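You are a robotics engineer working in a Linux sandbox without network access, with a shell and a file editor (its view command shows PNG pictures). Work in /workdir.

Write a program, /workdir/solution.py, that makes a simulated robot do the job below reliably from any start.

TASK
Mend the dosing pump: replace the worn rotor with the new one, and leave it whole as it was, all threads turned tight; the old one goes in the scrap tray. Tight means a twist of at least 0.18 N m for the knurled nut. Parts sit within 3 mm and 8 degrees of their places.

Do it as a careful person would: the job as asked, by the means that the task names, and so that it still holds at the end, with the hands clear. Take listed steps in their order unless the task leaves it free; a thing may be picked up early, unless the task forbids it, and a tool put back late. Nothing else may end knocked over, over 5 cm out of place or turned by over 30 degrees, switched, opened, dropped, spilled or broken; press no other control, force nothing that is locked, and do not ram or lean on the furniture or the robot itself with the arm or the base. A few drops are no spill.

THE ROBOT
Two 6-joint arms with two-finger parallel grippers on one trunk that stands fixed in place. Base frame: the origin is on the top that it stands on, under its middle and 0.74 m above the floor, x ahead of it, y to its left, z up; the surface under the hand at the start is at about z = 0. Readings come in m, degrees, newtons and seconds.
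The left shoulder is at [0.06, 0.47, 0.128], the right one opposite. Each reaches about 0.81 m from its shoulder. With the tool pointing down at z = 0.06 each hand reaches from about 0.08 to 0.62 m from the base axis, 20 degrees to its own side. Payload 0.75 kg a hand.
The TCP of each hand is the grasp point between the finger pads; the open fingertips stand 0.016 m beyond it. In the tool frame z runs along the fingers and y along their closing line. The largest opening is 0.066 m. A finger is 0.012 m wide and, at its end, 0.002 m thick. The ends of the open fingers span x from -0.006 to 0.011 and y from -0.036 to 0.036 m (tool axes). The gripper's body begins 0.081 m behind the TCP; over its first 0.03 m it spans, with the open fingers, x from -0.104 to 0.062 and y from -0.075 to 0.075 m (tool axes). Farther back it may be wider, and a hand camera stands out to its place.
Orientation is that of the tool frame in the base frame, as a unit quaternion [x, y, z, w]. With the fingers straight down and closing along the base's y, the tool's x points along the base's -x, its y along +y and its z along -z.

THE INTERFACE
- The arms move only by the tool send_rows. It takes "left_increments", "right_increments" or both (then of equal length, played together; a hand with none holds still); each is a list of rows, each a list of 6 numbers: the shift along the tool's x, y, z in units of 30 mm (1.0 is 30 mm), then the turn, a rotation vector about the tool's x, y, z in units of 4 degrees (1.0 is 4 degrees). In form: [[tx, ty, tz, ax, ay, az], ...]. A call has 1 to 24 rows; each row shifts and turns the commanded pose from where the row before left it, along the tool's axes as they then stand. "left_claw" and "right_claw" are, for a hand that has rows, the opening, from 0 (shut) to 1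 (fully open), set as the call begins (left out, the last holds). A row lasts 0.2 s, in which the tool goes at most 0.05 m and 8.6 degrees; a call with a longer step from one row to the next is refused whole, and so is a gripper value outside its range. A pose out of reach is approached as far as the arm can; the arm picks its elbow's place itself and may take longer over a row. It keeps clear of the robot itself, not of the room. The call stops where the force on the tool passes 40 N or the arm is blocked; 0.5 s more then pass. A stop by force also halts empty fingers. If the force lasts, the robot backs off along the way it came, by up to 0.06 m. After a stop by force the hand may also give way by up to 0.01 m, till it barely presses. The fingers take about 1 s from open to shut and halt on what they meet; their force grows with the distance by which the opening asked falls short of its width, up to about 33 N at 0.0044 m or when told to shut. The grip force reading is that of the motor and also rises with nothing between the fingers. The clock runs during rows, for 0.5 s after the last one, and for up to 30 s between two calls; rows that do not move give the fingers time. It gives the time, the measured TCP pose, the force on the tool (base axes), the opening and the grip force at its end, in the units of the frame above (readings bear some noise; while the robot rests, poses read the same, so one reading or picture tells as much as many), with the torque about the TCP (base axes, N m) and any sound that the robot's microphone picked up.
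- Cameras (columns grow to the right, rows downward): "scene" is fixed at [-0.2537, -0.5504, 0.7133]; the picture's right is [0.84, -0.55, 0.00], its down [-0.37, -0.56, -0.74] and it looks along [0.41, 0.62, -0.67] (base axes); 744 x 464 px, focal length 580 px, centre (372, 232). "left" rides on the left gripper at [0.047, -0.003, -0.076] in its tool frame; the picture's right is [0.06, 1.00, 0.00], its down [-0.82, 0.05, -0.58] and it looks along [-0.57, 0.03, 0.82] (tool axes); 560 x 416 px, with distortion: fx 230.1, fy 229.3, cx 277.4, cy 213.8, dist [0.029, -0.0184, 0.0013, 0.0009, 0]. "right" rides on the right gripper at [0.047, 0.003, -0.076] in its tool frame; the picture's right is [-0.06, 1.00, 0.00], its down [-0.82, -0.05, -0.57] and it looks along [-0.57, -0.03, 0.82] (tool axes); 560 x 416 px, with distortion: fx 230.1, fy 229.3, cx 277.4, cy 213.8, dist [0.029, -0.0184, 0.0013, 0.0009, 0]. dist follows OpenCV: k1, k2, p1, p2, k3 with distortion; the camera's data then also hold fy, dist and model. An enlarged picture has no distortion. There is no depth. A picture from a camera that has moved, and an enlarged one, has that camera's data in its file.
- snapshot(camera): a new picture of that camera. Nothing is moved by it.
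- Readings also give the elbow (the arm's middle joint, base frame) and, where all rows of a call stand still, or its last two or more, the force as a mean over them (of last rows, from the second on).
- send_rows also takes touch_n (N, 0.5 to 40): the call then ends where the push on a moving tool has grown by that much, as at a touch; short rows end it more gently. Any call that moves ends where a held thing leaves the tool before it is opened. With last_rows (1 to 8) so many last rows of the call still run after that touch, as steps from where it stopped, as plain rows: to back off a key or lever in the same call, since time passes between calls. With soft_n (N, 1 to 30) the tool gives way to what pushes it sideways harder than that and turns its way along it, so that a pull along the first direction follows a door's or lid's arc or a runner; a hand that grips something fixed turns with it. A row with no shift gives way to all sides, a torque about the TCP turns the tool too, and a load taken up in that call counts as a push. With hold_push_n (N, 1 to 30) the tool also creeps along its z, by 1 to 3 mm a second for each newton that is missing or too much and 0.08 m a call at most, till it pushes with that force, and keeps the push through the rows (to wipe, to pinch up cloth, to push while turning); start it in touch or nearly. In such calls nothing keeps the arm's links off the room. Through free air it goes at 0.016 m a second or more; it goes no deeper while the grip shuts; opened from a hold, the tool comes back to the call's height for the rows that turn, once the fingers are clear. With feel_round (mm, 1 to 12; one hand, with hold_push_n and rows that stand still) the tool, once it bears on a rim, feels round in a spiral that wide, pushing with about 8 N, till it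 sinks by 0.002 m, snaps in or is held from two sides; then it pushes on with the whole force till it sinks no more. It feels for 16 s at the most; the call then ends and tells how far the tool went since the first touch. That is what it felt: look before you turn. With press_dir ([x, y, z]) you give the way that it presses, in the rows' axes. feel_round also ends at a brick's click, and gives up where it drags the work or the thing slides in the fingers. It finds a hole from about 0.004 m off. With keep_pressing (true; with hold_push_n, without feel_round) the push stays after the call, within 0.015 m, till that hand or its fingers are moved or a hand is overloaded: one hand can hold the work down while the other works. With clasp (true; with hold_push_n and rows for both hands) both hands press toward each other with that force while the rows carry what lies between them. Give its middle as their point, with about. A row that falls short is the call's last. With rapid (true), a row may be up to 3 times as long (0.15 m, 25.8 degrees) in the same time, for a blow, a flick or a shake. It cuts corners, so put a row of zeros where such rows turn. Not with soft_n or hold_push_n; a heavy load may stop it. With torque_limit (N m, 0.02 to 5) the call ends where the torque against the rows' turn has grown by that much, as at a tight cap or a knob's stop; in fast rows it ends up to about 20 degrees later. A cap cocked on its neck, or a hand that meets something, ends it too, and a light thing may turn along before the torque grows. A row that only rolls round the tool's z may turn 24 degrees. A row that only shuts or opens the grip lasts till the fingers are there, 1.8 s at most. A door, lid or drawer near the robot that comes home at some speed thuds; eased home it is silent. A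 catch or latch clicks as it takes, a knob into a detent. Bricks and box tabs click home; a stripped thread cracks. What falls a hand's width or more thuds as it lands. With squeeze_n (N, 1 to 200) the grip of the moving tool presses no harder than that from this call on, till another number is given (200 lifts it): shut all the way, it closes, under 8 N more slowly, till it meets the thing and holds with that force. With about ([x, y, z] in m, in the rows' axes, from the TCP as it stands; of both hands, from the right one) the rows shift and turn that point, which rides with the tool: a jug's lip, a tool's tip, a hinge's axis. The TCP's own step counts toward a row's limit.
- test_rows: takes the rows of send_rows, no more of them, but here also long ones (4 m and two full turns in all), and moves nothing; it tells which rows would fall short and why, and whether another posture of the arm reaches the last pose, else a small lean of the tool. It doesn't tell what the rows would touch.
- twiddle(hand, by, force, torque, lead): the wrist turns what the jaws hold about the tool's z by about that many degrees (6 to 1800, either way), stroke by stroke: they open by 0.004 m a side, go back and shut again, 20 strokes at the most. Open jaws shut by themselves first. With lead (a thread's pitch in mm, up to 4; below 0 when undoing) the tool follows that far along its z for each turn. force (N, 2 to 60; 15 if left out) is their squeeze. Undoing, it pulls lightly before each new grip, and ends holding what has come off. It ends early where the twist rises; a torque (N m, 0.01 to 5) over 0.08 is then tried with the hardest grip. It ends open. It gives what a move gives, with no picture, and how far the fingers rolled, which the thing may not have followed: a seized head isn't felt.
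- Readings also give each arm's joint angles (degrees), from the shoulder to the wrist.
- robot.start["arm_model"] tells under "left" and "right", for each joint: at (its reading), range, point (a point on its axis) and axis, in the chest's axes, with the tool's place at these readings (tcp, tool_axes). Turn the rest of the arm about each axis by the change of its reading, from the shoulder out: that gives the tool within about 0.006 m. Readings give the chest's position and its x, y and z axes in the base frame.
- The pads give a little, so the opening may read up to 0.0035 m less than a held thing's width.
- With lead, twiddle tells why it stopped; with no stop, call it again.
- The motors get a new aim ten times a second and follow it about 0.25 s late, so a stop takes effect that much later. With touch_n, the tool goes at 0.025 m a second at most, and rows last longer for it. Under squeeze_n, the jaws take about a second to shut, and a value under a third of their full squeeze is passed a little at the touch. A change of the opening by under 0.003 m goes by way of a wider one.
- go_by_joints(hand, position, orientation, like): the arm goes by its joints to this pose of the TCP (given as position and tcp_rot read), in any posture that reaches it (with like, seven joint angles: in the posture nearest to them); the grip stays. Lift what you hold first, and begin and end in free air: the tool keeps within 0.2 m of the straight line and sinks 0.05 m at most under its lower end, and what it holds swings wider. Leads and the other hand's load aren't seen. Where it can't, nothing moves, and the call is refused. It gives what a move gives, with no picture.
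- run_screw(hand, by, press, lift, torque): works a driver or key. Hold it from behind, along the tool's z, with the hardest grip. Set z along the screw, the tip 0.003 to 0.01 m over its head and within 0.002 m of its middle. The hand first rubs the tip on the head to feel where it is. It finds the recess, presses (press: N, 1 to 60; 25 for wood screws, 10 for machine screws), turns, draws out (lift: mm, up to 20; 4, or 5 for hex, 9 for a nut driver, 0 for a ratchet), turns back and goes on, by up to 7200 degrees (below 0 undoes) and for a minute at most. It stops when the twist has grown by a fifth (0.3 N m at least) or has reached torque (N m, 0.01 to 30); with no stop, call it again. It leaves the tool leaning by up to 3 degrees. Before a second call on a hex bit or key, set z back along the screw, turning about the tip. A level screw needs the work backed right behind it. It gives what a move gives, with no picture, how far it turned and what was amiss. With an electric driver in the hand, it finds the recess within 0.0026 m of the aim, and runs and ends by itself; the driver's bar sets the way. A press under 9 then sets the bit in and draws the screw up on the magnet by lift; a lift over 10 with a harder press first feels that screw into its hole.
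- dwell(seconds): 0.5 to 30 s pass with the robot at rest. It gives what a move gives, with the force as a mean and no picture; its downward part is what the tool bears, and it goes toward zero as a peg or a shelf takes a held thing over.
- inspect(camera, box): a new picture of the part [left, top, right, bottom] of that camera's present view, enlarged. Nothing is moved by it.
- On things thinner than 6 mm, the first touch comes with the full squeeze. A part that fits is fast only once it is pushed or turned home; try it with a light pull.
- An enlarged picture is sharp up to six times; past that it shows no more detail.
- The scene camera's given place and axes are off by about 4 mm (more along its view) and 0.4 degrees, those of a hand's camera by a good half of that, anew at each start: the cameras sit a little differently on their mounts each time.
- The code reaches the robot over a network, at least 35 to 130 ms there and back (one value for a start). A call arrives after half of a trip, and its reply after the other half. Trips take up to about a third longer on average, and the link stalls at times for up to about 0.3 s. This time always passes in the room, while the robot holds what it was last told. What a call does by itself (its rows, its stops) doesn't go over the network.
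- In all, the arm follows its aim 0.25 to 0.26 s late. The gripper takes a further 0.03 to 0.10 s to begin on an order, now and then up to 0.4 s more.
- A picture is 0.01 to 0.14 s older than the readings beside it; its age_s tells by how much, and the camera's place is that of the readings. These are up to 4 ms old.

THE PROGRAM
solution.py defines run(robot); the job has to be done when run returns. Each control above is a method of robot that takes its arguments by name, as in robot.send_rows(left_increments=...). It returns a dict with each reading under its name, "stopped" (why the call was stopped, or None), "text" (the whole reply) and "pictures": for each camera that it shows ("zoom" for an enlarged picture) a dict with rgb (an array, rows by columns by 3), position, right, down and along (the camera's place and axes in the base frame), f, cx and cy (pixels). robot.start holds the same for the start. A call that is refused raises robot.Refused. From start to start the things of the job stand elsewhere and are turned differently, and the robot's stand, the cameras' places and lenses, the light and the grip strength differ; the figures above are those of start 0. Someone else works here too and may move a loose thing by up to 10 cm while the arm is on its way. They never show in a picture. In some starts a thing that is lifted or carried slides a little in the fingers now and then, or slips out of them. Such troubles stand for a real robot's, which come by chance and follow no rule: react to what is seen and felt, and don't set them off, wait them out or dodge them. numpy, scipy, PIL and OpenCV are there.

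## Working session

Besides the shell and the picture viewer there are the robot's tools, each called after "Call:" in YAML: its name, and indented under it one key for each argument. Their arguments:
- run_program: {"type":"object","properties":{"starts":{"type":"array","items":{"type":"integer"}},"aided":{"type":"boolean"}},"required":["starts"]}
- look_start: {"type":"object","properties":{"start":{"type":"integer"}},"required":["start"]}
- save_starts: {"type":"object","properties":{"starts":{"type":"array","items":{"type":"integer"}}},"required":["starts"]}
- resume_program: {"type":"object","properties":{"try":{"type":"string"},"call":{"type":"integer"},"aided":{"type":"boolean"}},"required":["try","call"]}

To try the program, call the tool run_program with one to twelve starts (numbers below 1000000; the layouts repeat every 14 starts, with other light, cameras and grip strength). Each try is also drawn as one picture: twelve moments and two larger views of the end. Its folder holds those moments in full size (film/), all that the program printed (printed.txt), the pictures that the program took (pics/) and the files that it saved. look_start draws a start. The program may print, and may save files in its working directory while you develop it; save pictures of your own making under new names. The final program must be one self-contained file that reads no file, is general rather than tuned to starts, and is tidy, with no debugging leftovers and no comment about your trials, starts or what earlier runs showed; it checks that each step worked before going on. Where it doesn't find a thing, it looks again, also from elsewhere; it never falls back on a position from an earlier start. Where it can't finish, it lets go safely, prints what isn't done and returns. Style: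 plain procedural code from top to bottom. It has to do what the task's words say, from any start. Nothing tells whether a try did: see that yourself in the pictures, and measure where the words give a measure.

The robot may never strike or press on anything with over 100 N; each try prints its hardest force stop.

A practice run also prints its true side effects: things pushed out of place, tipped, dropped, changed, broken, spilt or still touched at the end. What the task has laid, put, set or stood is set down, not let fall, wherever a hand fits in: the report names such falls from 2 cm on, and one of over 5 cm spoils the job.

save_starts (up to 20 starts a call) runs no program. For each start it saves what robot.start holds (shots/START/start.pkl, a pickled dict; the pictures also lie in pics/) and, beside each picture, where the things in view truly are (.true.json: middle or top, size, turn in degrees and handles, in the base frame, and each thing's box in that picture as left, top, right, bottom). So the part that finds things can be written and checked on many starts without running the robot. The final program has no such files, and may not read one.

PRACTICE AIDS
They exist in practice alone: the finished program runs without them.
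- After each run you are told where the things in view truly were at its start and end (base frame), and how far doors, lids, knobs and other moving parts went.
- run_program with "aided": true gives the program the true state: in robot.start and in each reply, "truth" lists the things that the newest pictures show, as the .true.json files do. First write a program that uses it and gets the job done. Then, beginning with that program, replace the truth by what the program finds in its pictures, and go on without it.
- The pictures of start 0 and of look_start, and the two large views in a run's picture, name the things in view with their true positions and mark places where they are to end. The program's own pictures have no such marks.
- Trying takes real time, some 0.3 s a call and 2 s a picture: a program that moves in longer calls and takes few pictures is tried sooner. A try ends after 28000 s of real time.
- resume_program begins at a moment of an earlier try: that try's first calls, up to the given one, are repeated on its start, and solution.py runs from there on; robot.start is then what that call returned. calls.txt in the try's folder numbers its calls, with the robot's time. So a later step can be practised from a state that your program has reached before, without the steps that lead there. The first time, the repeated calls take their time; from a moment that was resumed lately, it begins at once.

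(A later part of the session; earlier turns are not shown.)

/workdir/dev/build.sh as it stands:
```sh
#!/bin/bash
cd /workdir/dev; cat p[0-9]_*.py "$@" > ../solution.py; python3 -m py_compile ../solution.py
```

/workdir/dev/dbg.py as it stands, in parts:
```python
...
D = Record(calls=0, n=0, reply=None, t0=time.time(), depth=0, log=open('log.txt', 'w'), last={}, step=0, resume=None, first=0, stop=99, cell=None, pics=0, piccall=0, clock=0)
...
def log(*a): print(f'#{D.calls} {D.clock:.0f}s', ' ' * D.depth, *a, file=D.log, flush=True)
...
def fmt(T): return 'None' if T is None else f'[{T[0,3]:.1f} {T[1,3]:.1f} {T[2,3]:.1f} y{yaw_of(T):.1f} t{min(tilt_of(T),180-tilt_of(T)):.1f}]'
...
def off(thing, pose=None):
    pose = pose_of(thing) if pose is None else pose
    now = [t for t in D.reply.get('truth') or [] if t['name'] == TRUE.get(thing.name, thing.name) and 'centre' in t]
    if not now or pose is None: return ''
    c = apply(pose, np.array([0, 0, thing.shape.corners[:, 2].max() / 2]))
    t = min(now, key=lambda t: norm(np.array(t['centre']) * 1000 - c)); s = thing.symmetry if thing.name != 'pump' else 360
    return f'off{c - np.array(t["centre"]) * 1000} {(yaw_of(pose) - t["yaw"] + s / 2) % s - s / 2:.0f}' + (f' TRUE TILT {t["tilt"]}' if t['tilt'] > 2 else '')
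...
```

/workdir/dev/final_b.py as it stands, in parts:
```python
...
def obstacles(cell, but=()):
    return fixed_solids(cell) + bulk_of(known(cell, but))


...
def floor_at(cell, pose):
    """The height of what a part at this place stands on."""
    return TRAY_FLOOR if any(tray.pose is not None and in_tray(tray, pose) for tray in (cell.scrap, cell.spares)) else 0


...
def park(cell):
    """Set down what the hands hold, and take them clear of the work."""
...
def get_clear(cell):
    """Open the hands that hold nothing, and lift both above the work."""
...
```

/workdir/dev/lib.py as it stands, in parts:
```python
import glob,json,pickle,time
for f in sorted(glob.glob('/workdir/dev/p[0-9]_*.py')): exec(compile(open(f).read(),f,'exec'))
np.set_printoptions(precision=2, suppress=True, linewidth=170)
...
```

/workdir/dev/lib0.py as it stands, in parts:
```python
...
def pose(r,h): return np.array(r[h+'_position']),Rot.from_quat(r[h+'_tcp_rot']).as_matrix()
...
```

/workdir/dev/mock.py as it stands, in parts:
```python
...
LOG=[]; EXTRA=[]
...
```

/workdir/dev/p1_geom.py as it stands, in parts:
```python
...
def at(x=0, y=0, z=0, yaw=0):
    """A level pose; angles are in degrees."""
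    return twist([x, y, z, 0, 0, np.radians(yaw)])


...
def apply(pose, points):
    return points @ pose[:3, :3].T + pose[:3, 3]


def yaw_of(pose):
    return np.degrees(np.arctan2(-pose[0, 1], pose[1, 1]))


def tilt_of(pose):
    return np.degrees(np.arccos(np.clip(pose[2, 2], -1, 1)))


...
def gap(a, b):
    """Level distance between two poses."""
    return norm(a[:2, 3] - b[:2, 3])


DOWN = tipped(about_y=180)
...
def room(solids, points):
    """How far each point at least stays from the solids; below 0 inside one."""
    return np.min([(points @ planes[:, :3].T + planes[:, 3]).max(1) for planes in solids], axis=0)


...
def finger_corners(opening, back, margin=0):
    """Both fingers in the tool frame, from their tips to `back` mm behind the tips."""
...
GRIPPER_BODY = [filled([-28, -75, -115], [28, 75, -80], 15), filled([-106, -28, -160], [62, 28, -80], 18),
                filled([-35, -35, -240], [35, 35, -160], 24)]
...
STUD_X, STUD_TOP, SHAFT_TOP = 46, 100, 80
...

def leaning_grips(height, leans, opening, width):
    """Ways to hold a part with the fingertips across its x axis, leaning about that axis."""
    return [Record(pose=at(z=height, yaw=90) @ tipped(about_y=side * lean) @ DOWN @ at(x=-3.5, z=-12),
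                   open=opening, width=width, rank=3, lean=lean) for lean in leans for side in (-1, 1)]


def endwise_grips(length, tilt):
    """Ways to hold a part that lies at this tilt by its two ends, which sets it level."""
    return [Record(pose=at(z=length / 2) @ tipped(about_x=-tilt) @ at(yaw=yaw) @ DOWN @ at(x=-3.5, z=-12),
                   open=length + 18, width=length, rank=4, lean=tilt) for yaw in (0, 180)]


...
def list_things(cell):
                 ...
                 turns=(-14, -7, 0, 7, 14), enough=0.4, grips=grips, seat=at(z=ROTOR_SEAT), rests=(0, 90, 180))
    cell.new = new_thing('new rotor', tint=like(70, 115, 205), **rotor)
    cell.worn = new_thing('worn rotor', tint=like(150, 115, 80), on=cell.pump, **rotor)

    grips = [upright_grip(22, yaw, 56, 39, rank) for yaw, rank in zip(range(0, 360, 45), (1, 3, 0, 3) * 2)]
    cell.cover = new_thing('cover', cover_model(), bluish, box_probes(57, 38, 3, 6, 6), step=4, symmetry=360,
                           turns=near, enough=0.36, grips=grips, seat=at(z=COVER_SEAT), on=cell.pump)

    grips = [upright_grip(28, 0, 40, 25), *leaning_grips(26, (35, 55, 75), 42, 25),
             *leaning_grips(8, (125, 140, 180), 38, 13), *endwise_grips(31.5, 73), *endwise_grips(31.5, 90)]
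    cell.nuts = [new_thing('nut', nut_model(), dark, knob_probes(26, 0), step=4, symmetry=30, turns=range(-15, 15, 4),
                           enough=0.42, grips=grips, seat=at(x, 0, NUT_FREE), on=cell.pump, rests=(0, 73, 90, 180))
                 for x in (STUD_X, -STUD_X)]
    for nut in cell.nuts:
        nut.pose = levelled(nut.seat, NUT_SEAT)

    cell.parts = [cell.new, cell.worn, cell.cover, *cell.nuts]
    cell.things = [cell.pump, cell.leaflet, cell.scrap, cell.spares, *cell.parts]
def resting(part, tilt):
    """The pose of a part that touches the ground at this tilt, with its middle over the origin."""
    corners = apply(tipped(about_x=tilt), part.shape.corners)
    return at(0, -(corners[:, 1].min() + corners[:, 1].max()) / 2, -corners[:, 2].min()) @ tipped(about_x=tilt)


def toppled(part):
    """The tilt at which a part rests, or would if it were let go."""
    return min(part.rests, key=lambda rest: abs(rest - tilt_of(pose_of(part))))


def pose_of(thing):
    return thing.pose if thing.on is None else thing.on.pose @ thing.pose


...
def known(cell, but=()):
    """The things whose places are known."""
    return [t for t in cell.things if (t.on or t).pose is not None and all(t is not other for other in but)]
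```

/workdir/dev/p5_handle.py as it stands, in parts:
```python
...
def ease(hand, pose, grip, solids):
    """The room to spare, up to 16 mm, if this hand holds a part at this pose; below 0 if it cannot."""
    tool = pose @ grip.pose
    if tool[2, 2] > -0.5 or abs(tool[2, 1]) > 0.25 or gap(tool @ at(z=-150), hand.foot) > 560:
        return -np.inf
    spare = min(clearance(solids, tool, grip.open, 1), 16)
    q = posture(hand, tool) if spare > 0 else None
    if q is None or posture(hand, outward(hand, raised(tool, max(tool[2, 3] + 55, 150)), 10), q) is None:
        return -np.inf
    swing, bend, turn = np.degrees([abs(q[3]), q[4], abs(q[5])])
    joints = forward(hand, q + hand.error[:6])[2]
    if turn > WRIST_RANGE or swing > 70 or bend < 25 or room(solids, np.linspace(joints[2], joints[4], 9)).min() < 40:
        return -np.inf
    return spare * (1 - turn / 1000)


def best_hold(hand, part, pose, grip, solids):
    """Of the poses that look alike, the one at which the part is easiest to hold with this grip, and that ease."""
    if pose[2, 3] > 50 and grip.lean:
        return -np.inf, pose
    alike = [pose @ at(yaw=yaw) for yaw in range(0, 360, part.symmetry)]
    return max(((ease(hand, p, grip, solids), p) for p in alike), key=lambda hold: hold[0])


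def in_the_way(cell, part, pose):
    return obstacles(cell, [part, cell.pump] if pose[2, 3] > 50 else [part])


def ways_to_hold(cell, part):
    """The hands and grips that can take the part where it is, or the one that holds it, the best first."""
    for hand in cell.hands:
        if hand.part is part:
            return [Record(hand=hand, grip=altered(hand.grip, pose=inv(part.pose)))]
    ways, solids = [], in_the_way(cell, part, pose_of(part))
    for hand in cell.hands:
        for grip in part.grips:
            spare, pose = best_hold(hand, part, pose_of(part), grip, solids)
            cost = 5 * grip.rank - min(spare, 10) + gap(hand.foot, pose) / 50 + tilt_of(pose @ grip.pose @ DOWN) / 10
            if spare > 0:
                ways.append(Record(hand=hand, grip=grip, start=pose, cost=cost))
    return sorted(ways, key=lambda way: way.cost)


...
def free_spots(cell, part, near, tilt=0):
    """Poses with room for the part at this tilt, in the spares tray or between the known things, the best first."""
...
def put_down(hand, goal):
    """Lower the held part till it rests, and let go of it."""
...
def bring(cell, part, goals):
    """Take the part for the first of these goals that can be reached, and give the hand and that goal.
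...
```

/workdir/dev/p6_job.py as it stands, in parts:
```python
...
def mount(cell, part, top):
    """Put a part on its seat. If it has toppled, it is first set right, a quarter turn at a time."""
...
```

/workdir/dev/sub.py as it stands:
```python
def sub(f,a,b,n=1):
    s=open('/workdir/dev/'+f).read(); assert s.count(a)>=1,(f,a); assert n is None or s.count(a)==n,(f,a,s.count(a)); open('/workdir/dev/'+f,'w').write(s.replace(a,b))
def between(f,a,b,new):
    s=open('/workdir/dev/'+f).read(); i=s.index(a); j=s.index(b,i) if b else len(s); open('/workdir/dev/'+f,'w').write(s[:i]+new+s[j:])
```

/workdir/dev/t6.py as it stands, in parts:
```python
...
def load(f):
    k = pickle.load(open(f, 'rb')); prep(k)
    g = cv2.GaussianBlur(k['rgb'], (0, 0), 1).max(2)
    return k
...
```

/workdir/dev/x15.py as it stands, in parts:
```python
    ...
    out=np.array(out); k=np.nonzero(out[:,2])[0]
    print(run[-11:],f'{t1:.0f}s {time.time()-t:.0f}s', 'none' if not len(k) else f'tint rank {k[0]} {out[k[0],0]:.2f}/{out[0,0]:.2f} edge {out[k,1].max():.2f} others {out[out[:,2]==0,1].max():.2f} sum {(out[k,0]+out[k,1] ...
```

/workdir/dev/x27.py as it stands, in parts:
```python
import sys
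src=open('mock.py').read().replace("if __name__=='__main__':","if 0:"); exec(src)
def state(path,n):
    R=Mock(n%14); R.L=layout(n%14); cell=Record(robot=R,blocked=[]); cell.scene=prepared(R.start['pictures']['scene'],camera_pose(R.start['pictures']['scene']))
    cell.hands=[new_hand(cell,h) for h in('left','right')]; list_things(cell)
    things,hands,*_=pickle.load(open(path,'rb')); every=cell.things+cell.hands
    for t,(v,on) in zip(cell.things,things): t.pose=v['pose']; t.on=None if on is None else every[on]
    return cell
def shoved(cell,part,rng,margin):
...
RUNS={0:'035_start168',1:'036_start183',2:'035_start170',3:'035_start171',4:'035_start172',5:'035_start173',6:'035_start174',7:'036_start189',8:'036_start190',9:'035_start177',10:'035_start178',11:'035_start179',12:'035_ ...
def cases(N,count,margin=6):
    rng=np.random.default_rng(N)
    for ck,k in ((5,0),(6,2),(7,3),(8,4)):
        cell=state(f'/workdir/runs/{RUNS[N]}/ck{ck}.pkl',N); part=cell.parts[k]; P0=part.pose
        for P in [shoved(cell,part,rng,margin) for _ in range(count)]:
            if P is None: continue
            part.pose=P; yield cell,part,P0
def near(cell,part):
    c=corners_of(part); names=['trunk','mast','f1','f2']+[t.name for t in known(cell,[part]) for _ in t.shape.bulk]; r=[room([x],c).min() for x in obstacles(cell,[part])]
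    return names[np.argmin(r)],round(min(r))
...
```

View /tmp/m1.png

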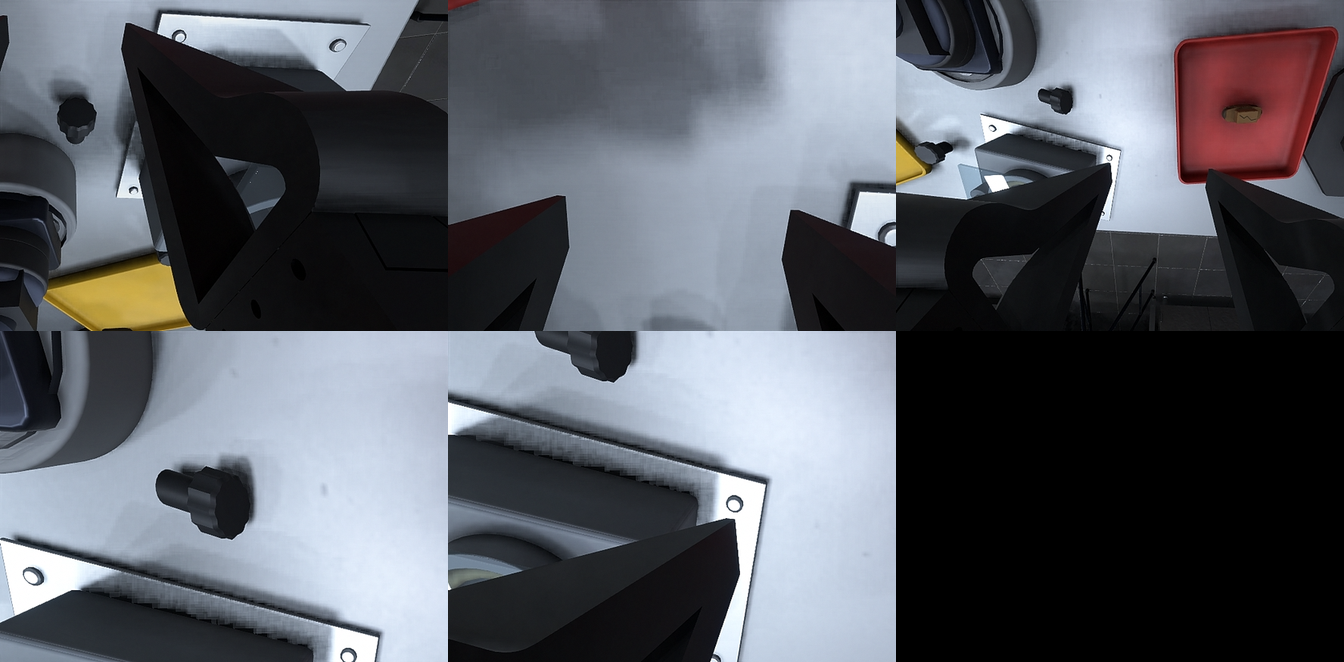

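```bash
cd /workdir/dev; cat > x28.py <<'E'
import sys
exec(open('x27.py').read().replace("if __name__=='__main__':\n  TOT","if 0:\n  TOT"))
cell=state('/workdir/runs/035_start178/ck7.pkl',10)
print([ (t.name,fmt(pose_of(t))) for t in known(cell)])
nut=min(cell.nuts,key=lambda n:gap(n.pose,at(58,120)))
def why(hand,pose,grip,solids):
    tool = pose @ grip.pose
    if tool[2, 2] > -0.5 or abs(tool[2, 1]) > 0.25: return None
    if gap(tool @ at(z=-150), hand.foot) > 560: return 'far'
    slim = np.vstack([side for back in range(0, 90, 6) for side in finger_corners(grip.open, back)])
    names=['trunk','mast','f1','f2']+[t.name for t in known(cell,[nut]) for _ in t.shape.bulk]
    rf=[room([s],apply(tool,slim)).min() for s in solids]; rb=[room([s],apply(tool,np.vstack(GRIPPER_BODY))).min() for s in solids]
    return f'tilt {tilt_of(tool@DOWN):.0f} yaw {yaw_of(tool):.0f} fingers {names[np.argmin(rf)]} {min(rf):.0f} body {names[np.argmin(rb)]} {min(rb):.0f} ease {ease(hand,pose,grip,solids):.1f}'
for way in (75,):
    nut.pose=at(58,60,0,way+90)@resting(nut,73); print(nut.pose[:3,2])
    solids=in_the_way(cell,nut,nut.pose)
    for hand in cell.hands:
        for g in nut.grips:
            for yaw in range(0,360,30):
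                w=why(hand,nut.pose@at(yaw=yaw),g,solids)
                if w: print(hand.name,g.rank,g.lean,g.width,w)
    ws=ways_to_hold(cell,nut); print([(w.hand.name,w.grip.lean) for w in ws])
E
python3 x28.py
```

```text
[('pump', '[158.7 36.9 0.0 yaw 77.8 tilt 0.0]'), ('leaflet', '[-174.6 12.1 0.0 yaw 90.2 tilt 0.0]'), ('scrap tray', '[67.1 275.5 0.0 yaw 7.3 tilt 0.0]'), ('spares tray', '[102.0 -259.4 0.0 yaw 20.4 tilt 0.0]'), ('new rotor', '[158.7 36.9 66.0 yaw 77.8 tilt 0.0]'), ('worn rotor', '[66.3 276.5 1.6 yaw -173.8 tilt 0.0]'), ('cover', '[158.7 36.9 84.0 yaw 77.8 tilt 0.0]'), ('nut', '[68.5 152.9 -0.1 yaw -101.8 tilt 0.0]'), ('nut', '[128.0 -99.8 1.6 yaw 107.6 tilt 0.0]')]
[0.25 0.92 0.29]
left 3 35 25 tilt 38 yaw 75 fingers cover 7 body scrap tray -0 ease -inf
left 3 35 25 tilt 38 yaw -105 fingers pump 9 body cover 4 ease -inf
left 3 55 25 tilt 18 yaw 75 fingers pump 6 body cover 8 ease -inf
left 3 55 25 tilt 18 yaw -105 fingers cover 6 body cover 6 ease 5.0
left 3 75 25 tilt 2 yaw 75 fingers cover 8 body trunk -1 ease -inf
left 3 75 25 tilt 2 yaw -105 fingers trunk 7 body trunk -3 ease -inf
left 3 125 13 tilt 52 yaw 75 fingers trunk -36 body trunk -37 ease -inf
left 3 125 13 tilt 52 yaw -105 fingers trunk -30 body trunk -36 ease -inf
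left 4 73 31.5 tilt 0 yaw 165 fingers trunk -22 body mast -4 ease -inf
left 4 73 31.5 tilt 29 yaw 173 fingers pump -1 body pump -7 ease -inf
left 4 73 31.5 tilt 57 yaw 180 fingers pump -27 body pump -30 ease -inf
left 4 73 31.5 tilt 57 yaw 150 fingers trunk -20 body leaflet -25 ease -inf
left 4 73 31.5 tilt 29 yaw 157 fingers trunk -20 body trunk -18 ease -inf
left 4 73 31.5 tilt 0 yaw -15 fingers trunk -17 body trunk -2 ease -inf
left 4 73 31.5 tilt 29 yaw -7 fingers pump -6 body pump -18 ease -inf
left 4 73 31.5 tilt 57 yaw -0 fingers pump -19 body pump -31 ease -inf
left 4 73 31.5 tilt 57 yaw -30 fingers trunk -24 body leaflet -18 ease -inf
left 4 73 31.5 tilt 29 yaw -23 fingers trunk -21 body trunk -17 ease -inf
right 3 35 25 far
right 3 35 25 far
right 3 55 25 far
right 3 55 25 far
right 3 75 25 tilt 2 yaw 75 fingers cover 8 body trunk -1 ease -inf
right 3 75 25 tilt 2 yaw -105 fingers trunk 7 body trunk -3 ease -inf
right 3 125 13 tilt 52 yaw 75 fingers trunk -36 body trunk -37 ease -inf
right 3 125 13 tilt 52 yaw -105 fingers trunk -30 body trunk -36 ease -inf
right 4 73 31.5 tilt 0 yaw 165 fingers trunk -22 body mast -4 ease -inf
right 4 73 31.5 tilt 29 yaw 173 fingers pump -1 body pump -7 ease -inf
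right 4 73 31.5 tilt 57 yaw 180 fingers pump -27 body pump -30 ease -inf
right 4 73 31.5 far
right 4 73 31.5 far
right 4 73 31.5 tilt 0 yaw -15 fingers trunk -17 body trunk -2 ease -inf
right 4 73 31.5 tilt 29 yaw -7 fingers pump -6 body pump -18 ease -inf
right 4 73 31.5 tilt 57 yaw -0 fingers pump -19 body pump -31 ease -inf
right 4 73 31.5 far
right 4 73 31.5 tilt 29 yaw -23 fingers trunk -21 body trunk -17 ease -inf
[('left', 55)]
```

```bash
cd /workdir/dev; cat > x29.py <<'E'
import sys
exec(open('x27.py').read().replace("if __name__=='__main__':\n  TOT","if 0:\n  TOT"))
for x,y,way,spin in ((58,60,75,0),(58,60,75,12),(58,60,70,0),(58,60,82,0),(56,58,75,0),(61,60,75,0)):
    cell=state('/workdir/runs/035_start178/ck7.pkl',10)
    for h in cell.hands: h.measured_at=h.q
    nut=min(cell.nuts,key=lambda n:gap(n.pose,at(58,120)))
    nut.pose=at(x,y,0,way+90)@resting(nut,73)@at(yaw=spin); LOG.clear(); t=time.time()
    ws=ways_to_hold(cell,nut)
    try: mount(cell,nut,STUD_TOP)
    except Trouble as e: pass
    print(x,y,way,spin,[(w.hand.name,w.grip.lean) for w in ws],f'{time.time()-t:.0f}s',' '.join(LOG),flush=True)
E
python3 x29.py; cat ../runs/043_start724/pics/367_zoom.json | head -c 1500
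```

```text
58 60 75 0 [('left', 55)] 18s RELAY l [143.7 165.2 6.6 yaw 107.8 tilt 73.0] nut:lr3L35y18>(64,125,0) T16 nut:lr0y-162>(168,82,94)
58 60 75 12 [] 13s TROUBLE no hand can take the nut to its place @bring
58 60 70 0 [('left', 55)] 18s RELAY l [143.7 165.2 6.6 yaw 107.8 tilt 73.0] nut:lr3L35y18>(63,125,0) T16 nut:lr0y-162>(168,82,94)
58 60 82 0 [('left', 55)] 16s RELAY l [143.7 165.2 6.6 yaw 107.8 tilt 73.0] nut:lr3L35y18>(66,154,0) T14 nut:lr0y-102>(168,82,94)
56 58 75 0 [('left', 55)] 16s RELAY l [143.7 165.2 6.6 yaw 107.8 tilt 73.0] nut:lr3L35y18>(62,153,0) T15 nut:lr0y-102>(168,82,94)
61 60 75 0 [('left', 55)] 16s RELAY l [143.7 165.2 6.6 yaw 107.8 tilt 73.0] nut:lr3L35y18>(67,155,0) T14 nut:lr0y-102>(168,82,94)
{"position": [0.0367, 0.1855, 0.2746], "right": [-0.061, 0.9949, 0.0795], "down": [0.766, -0.0044, 0.6427], "along": [0.6399, 0.1001, -0.7619], "f": 728.0, "cx": 614.8, "cy": 586.7, "age_s": 0.023}
```

```bash
cd /workdir/dev; cat > x30.py <<'E'
import sys
exec(open('x27.py').read().replace("if __name__=='__main__':\n  TOT","if 0:\n  TOT"))
def nutcases(N,count,margin):
    rng=np.random.default_rng(N+100)
    for ck,k in ((7,3),(8,4)):
        cell=state(f'/workdir/runs/{RUNS[N]}/ck{ck}.pkl',N); part=cell.parts[k]
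        for P in [shoved(cell,part,rng,margin) for _ in range(count)]:
            if P is None: continue
            part.pose=P@at(yaw=rng.choice([0,10,20])); yield cell,part,ck,k
def anyway(cell,part,grips,step):
    solids=in_the_way(cell,part,part.pose)
    for g in grips:
        for hand in cell.hands:
            for yaw in range(0,360,step):
                if ease(hand,part.pose@at(yaw=yaw),g,solids)>0: return True
    return False
if __name__=='__main__':
    hard=[]; n=0
    for N in eval(sys.argv[1]):
        for cell,part,ck,k in nutcases(N,int(sys.argv[2]),3):
            n+=1
            if not anyway(cell,part,part.grips,30): hard.append((N,ck,k,part.pose.copy()))
    print(n,len(hard)); pickle.dump(hard,open(sys.argv[3],'wb'))
E
export OMP_NUM_THREADS=1 OPENBLAS_NUM_THREADS=1; time (python3 x30.py "range(0,7)" 40 /tmp/hard0.pkl & python3 x30.py "range(7,14)" 40 /tmp/hard1.pkl; wait)
```

```text
560 12
560 19
real	0m41.638s
user	1m21.632s
sys	0m0.630s
```

```bash
cd /workdir/dev; export OMP_NUM_THREADS=1 OPENBLAS_NUM_THREADS=1; (python3 x30.py "range(0,7)" 150 /tmp/hard0.pkl & python3 x30.py "range(7,14)" 150 /tmp/hard1.pkl; wait)
cat > x31.py <<'E'
import sys,collections
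exec(open('x30.py').read().replace("if __name__=='__main__':\n    hard","if 0:\n    hard"))
hard=pickle.load(open('/tmp/hard0.pkl','rb'))+pickle.load(open('/tmp/hard1.pkl','rb'))
cells={}
def case(N,ck,k,P):
    if (N,ck) not in cells: cells[N,ck]=state(f'/workdir/runs/{RUNS[N]}/ck{ck}.pkl',N)
    cell=cells[N,ck]; cell.parts[k].pose=P; return cell,cell.parts[k]
if __name__=='__main__':
  V={'step10':lambda p:(p.grips,10),
   'step10+leans':lambda p:(p.grips+leaning_grips(26,(20,45,65,90,105),42,25),10),
   'step10+leans15':lambda p:(p.grips+leaning_grips(26,(15,95),42,25),10),
   'step10+leans+stem':lambda p:(p.grips+leaning_grips(26,(20,45,65,90,105),42,25)+leaning_grips(8,(55,75,90,105,160),30,13),10),
   'step10+leans+stem+36':lambda p:(p.grips+leaning_grips(26,(20,35,45,55,65,75,90,105),36,25)+leaning_grips(8,(55,75,90,105,160),30,13),10)}
  print(len(hard),collections.Counter((toppled(case(*h)[1]),near(*case(*h))[0]) for h in hard), collections.Counter(h[0] for h in hard))
  for name,v in V.items():
    left=[h for h in hard if not anyway(*case(*h),*v(case(*h)[1]))]
    print(name,len(left),dict(collections.Counter((toppled(case(*h)[1]),near(*case(*h))[0]) for h in left)),flush=True)
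  for h in left:
    cell,part=case(*h); print(h[0],fmt(part.pose),toppled(part),near(cell,part))
E
python3 x31.py
```

```text
2100 57
2100 85
142 Counter({(90, 'scrap tray'): 36, (90, 'pump'): 20, (73, 'pump'): 16, (73, 'scrap tray'): 15, (90, 'leaflet'): 14, (90, 'trunk'): 12, (73, 'leaflet'): 10, (90, 'spares tray'): 7, (73, 'trunk'): 7, (73, 'spares tray'): 2, (73, 'f1'): 1, (0, 'scrap tray'): 1, (90, 'nut'): 1}) Counter({3: 23, 4: 21, 2: 20, 11: 18, 10: 15, 7: 9, 6: 7, 1: 5, 5: 5, 0: 4, 9: 4, 12: 4, 13: 4, 8: 3})
step10 54 {(90, 'scrap tray'): 20, (90, 'leaflet'): 3, (73, 'scrap tray'): 9, (90, 'pump'): 7, (73, 'pump'): 2, (73, 'trunk'): 4, (90, 'trunk'): 6, (90, 'nut'): 1, (73, 'spares tray'): 1, (73, 'leaflet'): 1}
step10+leans 30 {(73, 'scrap tray'): 8, (73, 'pump'): 2, (90, 'scrap tray'): 8, (73, 'trunk'): 4, (90, 'trunk'): 5, (73, 'spares tray'): 1, (90, 'pump'): 1, (73, 'leaflet'): 1}
step10+leans15 31 {(73, 'scrap tray'): 8, (73, 'pump'): 2, (90, 'scrap tray'): 9, (73, 'trunk'): 3, (90, 'trunk'): 5, (73, 'spares tray'): 1, (90, 'pump'): 2, (73, 'leaflet'): 1}
step10+leans+stem 14 {(73, 'pump'): 1, (73, 'scrap tray'): 2, (90, 'scrap tray'): 1, (73, 'trunk'): 3, (90, 'trunk'): 4, (73, 'spares tray'): 1, (90, 'pump'): 1, (73, 'leaflet'): 1}
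step10+leans+stem+36 12 {(73, 'pump'): 1, (73, 'scrap tray'): 2, (90, 'scrap tray'): 1, (90, 'trunk'): 4, (73, 'trunk'): 2, (90, 'pump'): 1, (73, 'leaflet'): 1}
2 [174.8 -120.6 6.6 yaw -97.2 tilt 73.0] 73 ('pump', 9)
2 [165.4 -124.1 6.6 yaw 85.0 tilt 73.0] 73 ('scrap tray', 4)
2 [220.1 -142.6 13.0 yaw -126.1 tilt 90.0] 90 ('scrap tray', 5)
3 [31.2 50.5 13.0 yaw -111.9 tilt 90.0] 90 ('trunk', 8)
3 [32.9 66.9 13.0 yaw -2.4 tilt 90.0] 90 ('trunk', 5)
3 [54.6 -60.5 6.6 yaw -20.1 tilt 73.0] 73 ('trunk', 12)
10 [62.1 189.2 6.6 yaw -31.0 tilt 73.0] 73 ('scrap tray', 4)
10 [20.5 83.4 6.6 yaw 19.1 tilt 73.0] 73 ('trunk', 3)
10 [31.6 72.2 13.0 yaw -2.5 tilt 90.0] 90 ('trunk', 10)
10 [69.0 48.2 13.0 yaw -23.9 tilt 90.0] 90 ('trunk', 11)
10 [69.9 -38.6 13.0 yaw -177.3 tilt 90.0] 90 ('pump', 6)
13 [310.3 131.2 6.6 yaw 167.5 tilt 73.0] 73 ('leaflet', 17)
```

```bash
cd /workdir/dev; export OMP_NUM_THREADS=1 OPENBLAS_NUM_THREADS=1; cat > x32.py <<'E'
exec(open('x31.py').read().replace("if __name__=='__main__':\n  V","if 0:\n  V"))
for knob,stem in eval(sys.argv[1]):
    left=[h for h in hard if not anyway(*case(*h),case(*h)[1].grips+leaning_grips(26,knob,42,25)+leaning_grips(8,stem,30,13),10)]
    print(knob,stem,len(left),flush=True)
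E
(python3 x32.py "[((95,),()),((95,115),()),((95,),(80,)),((95,),(60,80,100))]" & python3 x32.py "[((90,),()),((90,110),()),((95,115),(70,95)),((95,115),(55,75,95,110)),((),(60,80,100))]"; wait)
```

```text
(90,) () 33
(95,) () 31
(90, 110) () 29
(95, 115) () 27
(95, 115) (70, 95) 13
(95,) (80,) 17
(95,) (60, 80, 100) 15
(95, 115) (55, 75, 95, 110) 12
() (60, 80, 100) 20
```

```bash
cd /workdir/dev; export OMP_NUM_THREADS=1 OPENBLAS_NUM_THREADS=1; python3 - <<'E'
from sub import sub
sub('p1_geom.py','def leaning_grips(height, leans, opening, width):','def leaning_grips(height, leans, opening, width, rank=3):')
sub('p1_geom.py','open=opening, width=width, rank=3, lean=lean)','open=opening, width=width, rank=rank, lean=lean)')
sub('p1_geom.py',"""*leaning_grips(26, (35, 55, 75), 42, 25),
             *leaning_grips(8, (125, 140, 180), 38, 13), *endwise_grips(31.5, 73), *endwise_grips(31.5, 90)]""",
"""*leaning_grips(26, (35, 55, 75, 95), 42, 25),
             *leaning_grips(8, (125, 140, 180), 38, 13), *leaning_grips(8, (70, 95), 30, 13, 5),
             *endwise_grips(31.5, 73), *endwise_grips(31.5, 90)]""")
sub('p5_handle.py',"    alike = [pose @ at(yaw=yaw) for yaw in range(0, 360, part.symmetry)]\n",
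"""    step = 10 if part.round and abs(pose[2, 2]) < 0.5 else part.symmetry  # a lying nut rolls to suit the fingers
    alike = [pose @ at(yaw=yaw) for yaw in range(0, 360, step)]
""")
sub('p5_handle.py',"return spare * (1 - turn / 1000)","return spare * (1 - turn / 1000 - abs(tool[2, 1]))")
E
cat > x33.py <<'E'
exec(open('x31.py').read().replace("if __name__=='__main__':\n  V","if 0:\n  V"))
for h in eval(sys.argv[1]):
    cells.clear(); cell,nut=case(*h)
    for a in cell.hands: a.measured_at=a.q
    LOG.clear(); t=time.time(); ws=ways_to_hold(cell,nut); head=f'{h[0]} {fmt(nut.pose)} {near(cell,nut)}'
    sp=[f'{w.hand.name[0]}{w.grip.lean}/{w.grip.width:.0f}:{ease(w.hand,w.start,w.grip,in_the_way(cell,nut,nut.pose)):.0f}' for w in ws[:4]]
    try: mount(cell,nut,STUD_TOP)
    except Trouble as e: pass
    except AssertionError as e: LOG.append('ASSERT '+str(e))
    print(head,*sp,f'{time.time()-t:.0f}s',' '.join(l[:28] for l in LOG),flush=True)
E
time (python3 x33.py "hard[0::12]" > /tmp/a.txt & python3 x33.py "hard[6::12]" > /tmp/b.txt; wait); cat /tmp/a.txt /tmp/b.txt
```

```text
0 [104.1 -151.6 13.0 yaw -107.7 tilt 90.0] ('scrap tray', 6) r95/25:11 r95/13:1 l70/13:2 12s RELAY l [236.9 136.4 13.0 ya nut:lr3L55y60>(174,128,0) T9 nut:lr0y-60>(135,-45,94)
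2 [169.0 -135.1 13.0 yaw 165.7 tilt 90.0] ('scrap tray', 3) r95/25:11 20s RELAY r [62.5 -179.1 13.0 ya nut:rr3L35y3>(269,-285,0) T1 nut:rr0y-27>(159,-45,94)
2 [258.4 -199.1 13.0 yaw -153.9 tilt 90.0] ('scrap tray', 9) r95/25:1 20s RELAY r [62.5 -179.1 13.0 ya nut:rr3L35y3>(268,-289,0) T1 nut:rr0y-27>(159,-45,94)
3 [32.9 66.9 13.0 yaw -2.4 tilt 90.0] ('trunk', 5) 22s TROUBLE no hand can take the
3 [25.4 -56.0 6.6 yaw 123.1 tilt 73.0] ('trunk', 6) r55/25:9 r55/25:6 7s nut:rr3L55y-15>(15,-106,0) nut:rr0y-44>(147,-19,94)
4 [267.3 -245.2 13.0 yaw -101.0 tilt 90.0] ('scrap tray', 5) r95/13:10 r70/13:5 r70/13:4 14s RELAY r [278.1 34.3 13.0 yaw nut:lr3L55y90>(57,105,0) T11 nut:lr0y30>(168,-51,94)
4 [293.9 91.4 13.0 yaw 135.2 tilt 90.0] ('leaflet', 10) l95/25:3 l95/25:3 l90/32:8 l75/25:1 10s RELAY l [184.6 200.1 17.0 ya nut:lr3L35y0>(284,91,0) T8 nut:lr0y-60>(169,40,94)
6 [287.2 -149.9 6.6 yaw -116.3 tilt 73.0] ('leaflet', 4) r73/32:7 r73/32:3 11s RELAY r [182.2 43.9 6.6 yaw  nut:rr3L35y-65>(247,-160,0)  nut:rr0y58>(121,-73,94)
8 [308.1 -29.0 13.0 yaw 54.1 tilt 90.0] ('leaflet', 6) r75/25:3 l95/25:2 r95/25:0 l95/25:0 13s RELAY r [254.9 -134.3 13.0 y nut:rr3L55y-84>(248,-179,0)  nut:rr0y66>(148,-58,94)
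10 [106.3 92.9 6.6 yaw -53.3 tilt 73.0] ('pump', 3) l75/25:9 l55/25:12 l55/25:12 l75/25:4 7s nut:lr3L35y168>(66,153,0) nut:lr0y-102>(168,82,94)
11 [280.4 -87.8 13.0 yaw -100.8 tilt 90.0] ('leaflet', 6) r90/32:6 r90/32:5 l90/32:5 r95/13:4 16s RELAY l [260.6 154.3 13.0 ya nut:lr3L55y90>(260,172,0) T1 nut:lr0y-90>(174,-26,94)
11 [272.8 26.3 13.0 yaw -39.9 tilt 90.0] ('pump', 22) l95/25:4 r95/25:4 l95/25:3 r90/32:3 14s RELAY l [260.0 64.3 13.0 yaw nut:lr3L55y88>(263,156,0) T1 nut:lr0y-62>(129,52,94)
1 [159.7 406.8 10.6 yaw 38.2 tilt 73.0] ('f1', 4) l75/25:3 l75/25:3 l55/25:2 l55/25:2 2s nut:lr3L35y-86>(250,357,4) nut:lr0y-25>(156,168,94)
2 [165.4 -124.1 6.6 yaw 85.0 tilt 73.0] ('scrap tray', 4) 20s TROUBLE no hand can take the
3 [56.8 41.8 6.6 yaw -129.8 tilt 73.0] ('trunk', 15) l55/25:11 18s RELAY l [85.2 144.2 6.6 yaw  nut:lr3L35y-161>(57,122,0) T nut:lr0y-74>(171,70,94)
3 [91.6 86.7 6.6 yaw 58.3 tilt 73.0] ('pump', 4) l95/13:3 l95/13:3 19s RELAY l [65.2 -125.8 6.6 yaw nut:rr3L35y19>(102,-213,4) T RELAY r [100.0 150.0 0.0 yaw nut:lr0y-104>(171,70,94)
4 [194.4 -113.3 13.0 yaw 151.4 tilt 90.0] ('scrap tray', 9) r90/32:3 r70/13:2 r95/13:0 r70/13:1 25s RELAY r [250.3 -316.3 13.0 y nut:rr3L35y120>(274,-303,0)  nut:rr0y-30>(168,-51,94)
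4 [271.7 -64.0 6.6 yaw 77.0 tilt 73.0] ('leaflet', 20) r75/25:11 r75/25:8 r73/32:12 r55/25:6 17s RELAY l [183.9 199.9 10.6 ya nut:lr3L35y180>(282,26,0) T1 nut:lr0y-90>(168,-51,94)
6 [221.5 -96.2 13.0 yaw 48.1 tilt 90.0] ('pump', 12) r95/25:4 r95/13:3 11s RELAY r [213.0 31.7 13.0 yaw nut:rr3L55y148>(251,-6,0) T9 nut:rr0y88>(118,-162,94)
7 [272.4 83.6 13.0 yaw 121.3 tilt 90.0] ('leaflet', 6) l90/32:3 l90/32:0 r90/32:3 l95/13:3 15s RELAY r [248.9 -97.1 13.0 ya nut:rr3L55y-169>(182,-96,0)  RELAY r [263.5 40.0 0.0 yaw  nut:lr0y-79>(145,77,94)
10 [74.3 45.6 6.6 yaw -135.6 tilt 73.0] ('pump', 21) l75/25:1 l55/25:2 l55/25:2 l35/25:2 4s nut:lr3L35y137>(64,126,0) nut:lr0y-162>(168,82,94)
10 [69.9 -38.6 13.0 yaw -177.3 tilt 90.0] ('pump', 6) 28s TROUBLE no hand can take the
11 [155.1 -131.6 13.0 yaw 127.4 tilt 90.0] ('scrap tray', 8) r75/25:9 r95/25:7 r95/25:4 r95/13:0 22s RELAY r [250.7 -254.3 13.0 y nut:rr3L55y-90>(55,-122,0) T nut:rr0y-0>(174,-26,94)
13 [184.5 -161.2 13.0 yaw 30.3 tilt 90.0] ('scrap tray', 12) r95/25:2 r95/25:1 r95/13:11 r95/13:8 10s RELAY r [156.0 -128.9 13.0 y nut:rr3L35y4>(164,-141,0) nut:rr0y64>(133,-38,94)
real	3m11.205s
user	5m51.689s
sys	0m0.471s
```

```bash
cd /workdir/dev; export OMP_NUM_THREADS=1 OPENBLAS_NUM_THREADS=1; python3 - <<'E'
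from sub import sub
sub('p5_handle.py',"""            cost = 5 * grip.rank - min(spare, 10) + gap(hand.foot, pose) / 50 + tilt_of(pose @ grip.pose @ DOWN) / 10
            if spare > 0:
""","""            if spare > 0:
                strain = gap(hand.foot, pose) / 50 + tilt_of(pose @ grip.pose @ DOWN) / 10
                cost = 5 * grip.rank + strain - min(spare, 10) - 3 * min(spare, 5)
""")
E
sed "s#^for f in sorted(glob.glob('/workdir/dev/p\[0-9\]_\*.py'))#for f in ['/workdir/dev/final_b.py']#" lib.py > lib_b.py; grep -c final_b lib_b.py; sed "s/lib.py/lib_b.py/" mock.py > mock_b.py
time (python3 mock.py "range(14)" > /tmp/a.txt & python3 mock_b.py "range(14)" > /tmp/b.txt; wait); diff <(sed 's/real[0-9]*//; s/ T[0-9]*//g' /tmp/a.txt) <(sed 's/real[0-9]*//; s/ T[0-9]*//g' /tmp/b.txt); wc -l /tmp/a.txt; grep -c TROUBLE /tmp/a.txt; head -2 /tmp/a.txt
cat > xh.py <<'E'


rng = np.random.default_rng(int(time.time() * 1000) % 2 ** 31)
def most(cell, part, grips, step):
    solids = in_the_way(cell, part, part.pose)
    return max(ease(hand, part.pose @ at(yaw=yaw), g, solids) for g in grips for hand in cell.hands for yaw in range(0, 360, step))
def hard_pose(cell, part):
    P0, solids, best = part.pose, obstacles(cell, [part]), []
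    old = [g for g in part.grips if g.rank != 5 and g.lean != 95]
    for _ in range(4000):
        a, r = rng.uniform(0, 6.28), rng.uniform(45, 100)
        sh = lambda d: at(d * np.cos(a), d * np.sin(a)) @ P0
        P = at(*sh(r)[:2, 3], 0, rng.uniform(0, 360)); P = at(z=floor_at(cell, P)) @ P @ resting(part, rng.choice([73, 90]))
        if not 5 < room(solids, apply(P, part.shape.corners)).min() < 25: continue
        if min(room(solids, apply(sh(d), part.shape.corners) + [0, 0, 2]).min() for d in np.arange(5, r, 5)) < 0: continue
        part.pose = P @ at(yaw=rng.choice([0, 10, 20]))
        o = most(cell, part, old, 30)
        if o < 8 and most(cell, part, part.grips, 10) > 3: best.append((o, P))
        if best and best[-1][0] < 0 or len(best) > 25: break
    part.pose = P0
    return min(best, key=lambda b: b[0]) if best else (99, None)
def lay(k):
    def f(cell):
        part = cell.nuts[k]; P0 = part.pose
        o, P = hard_pose(cell, part)
        if P is None: return
        say('LAY', fmt(P0), fmt(P), f'old {o:.0f}')
        try:
            put_down(*bring(cell, part, free_spots(cell, part, P0, round(tilt_of(P)))))
            put_down(*bring(cell, part, [P]))
        except Trouble:
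            pass
        get_clear(cell); park(cell)
        say('LAID', fmt(part.pose), off(part))
        part.pose, part.lost = P0, False
    return f
D.before = {7: lay(0), 8: lay(1)}
_take2 = take
def take(part, way):
    if way.grip.lean: log('GRIP', way.hand.name, way.grip.lean, way.grip.width)
    _take2(part, way)
_say = say
def say(*a): (log if str(a[0]).startswith('STEP') else _say)(*a)
E
./build.sh dbg.py xh.py
```

```text
1
14 /tmp/a.txt
0
0 611s 254c real12 worst24 span140,-140 nut:rr0y89>(172,-135,0) span140,-140 nut:lr0y-91>(124,147,0) cover:lr0y-1>(283,211,0) worn:rr0y89>(110,-239,4) new:lr0y-15>(133,1,66) cover:lr0y-8>(133,1,84) nut:rr0y59>(132,-45,94) nut:lr0y-121>(134,47,94)
1 628s 265c real14 worst14 span140,-140 nut:lr0y-86>(193,-3,0) span140,-140 nut:lr0y-86>(227,319,4) cover:lr0y-176>(80,273,0) RELAY l [190.0 -50.0 0.0 yaw 154.0 tilt 0.0] worn:rr0y154>(147,-176,4) new:lr0y-84>(160,123,66) cover:lr0y-86>(160,123,84) nut:lr0y-86>(163,77,94) nut:lr0y-56>(157,169,94)
real	3m20.621s
user	6m30.639s
sys	0m0.798s
```

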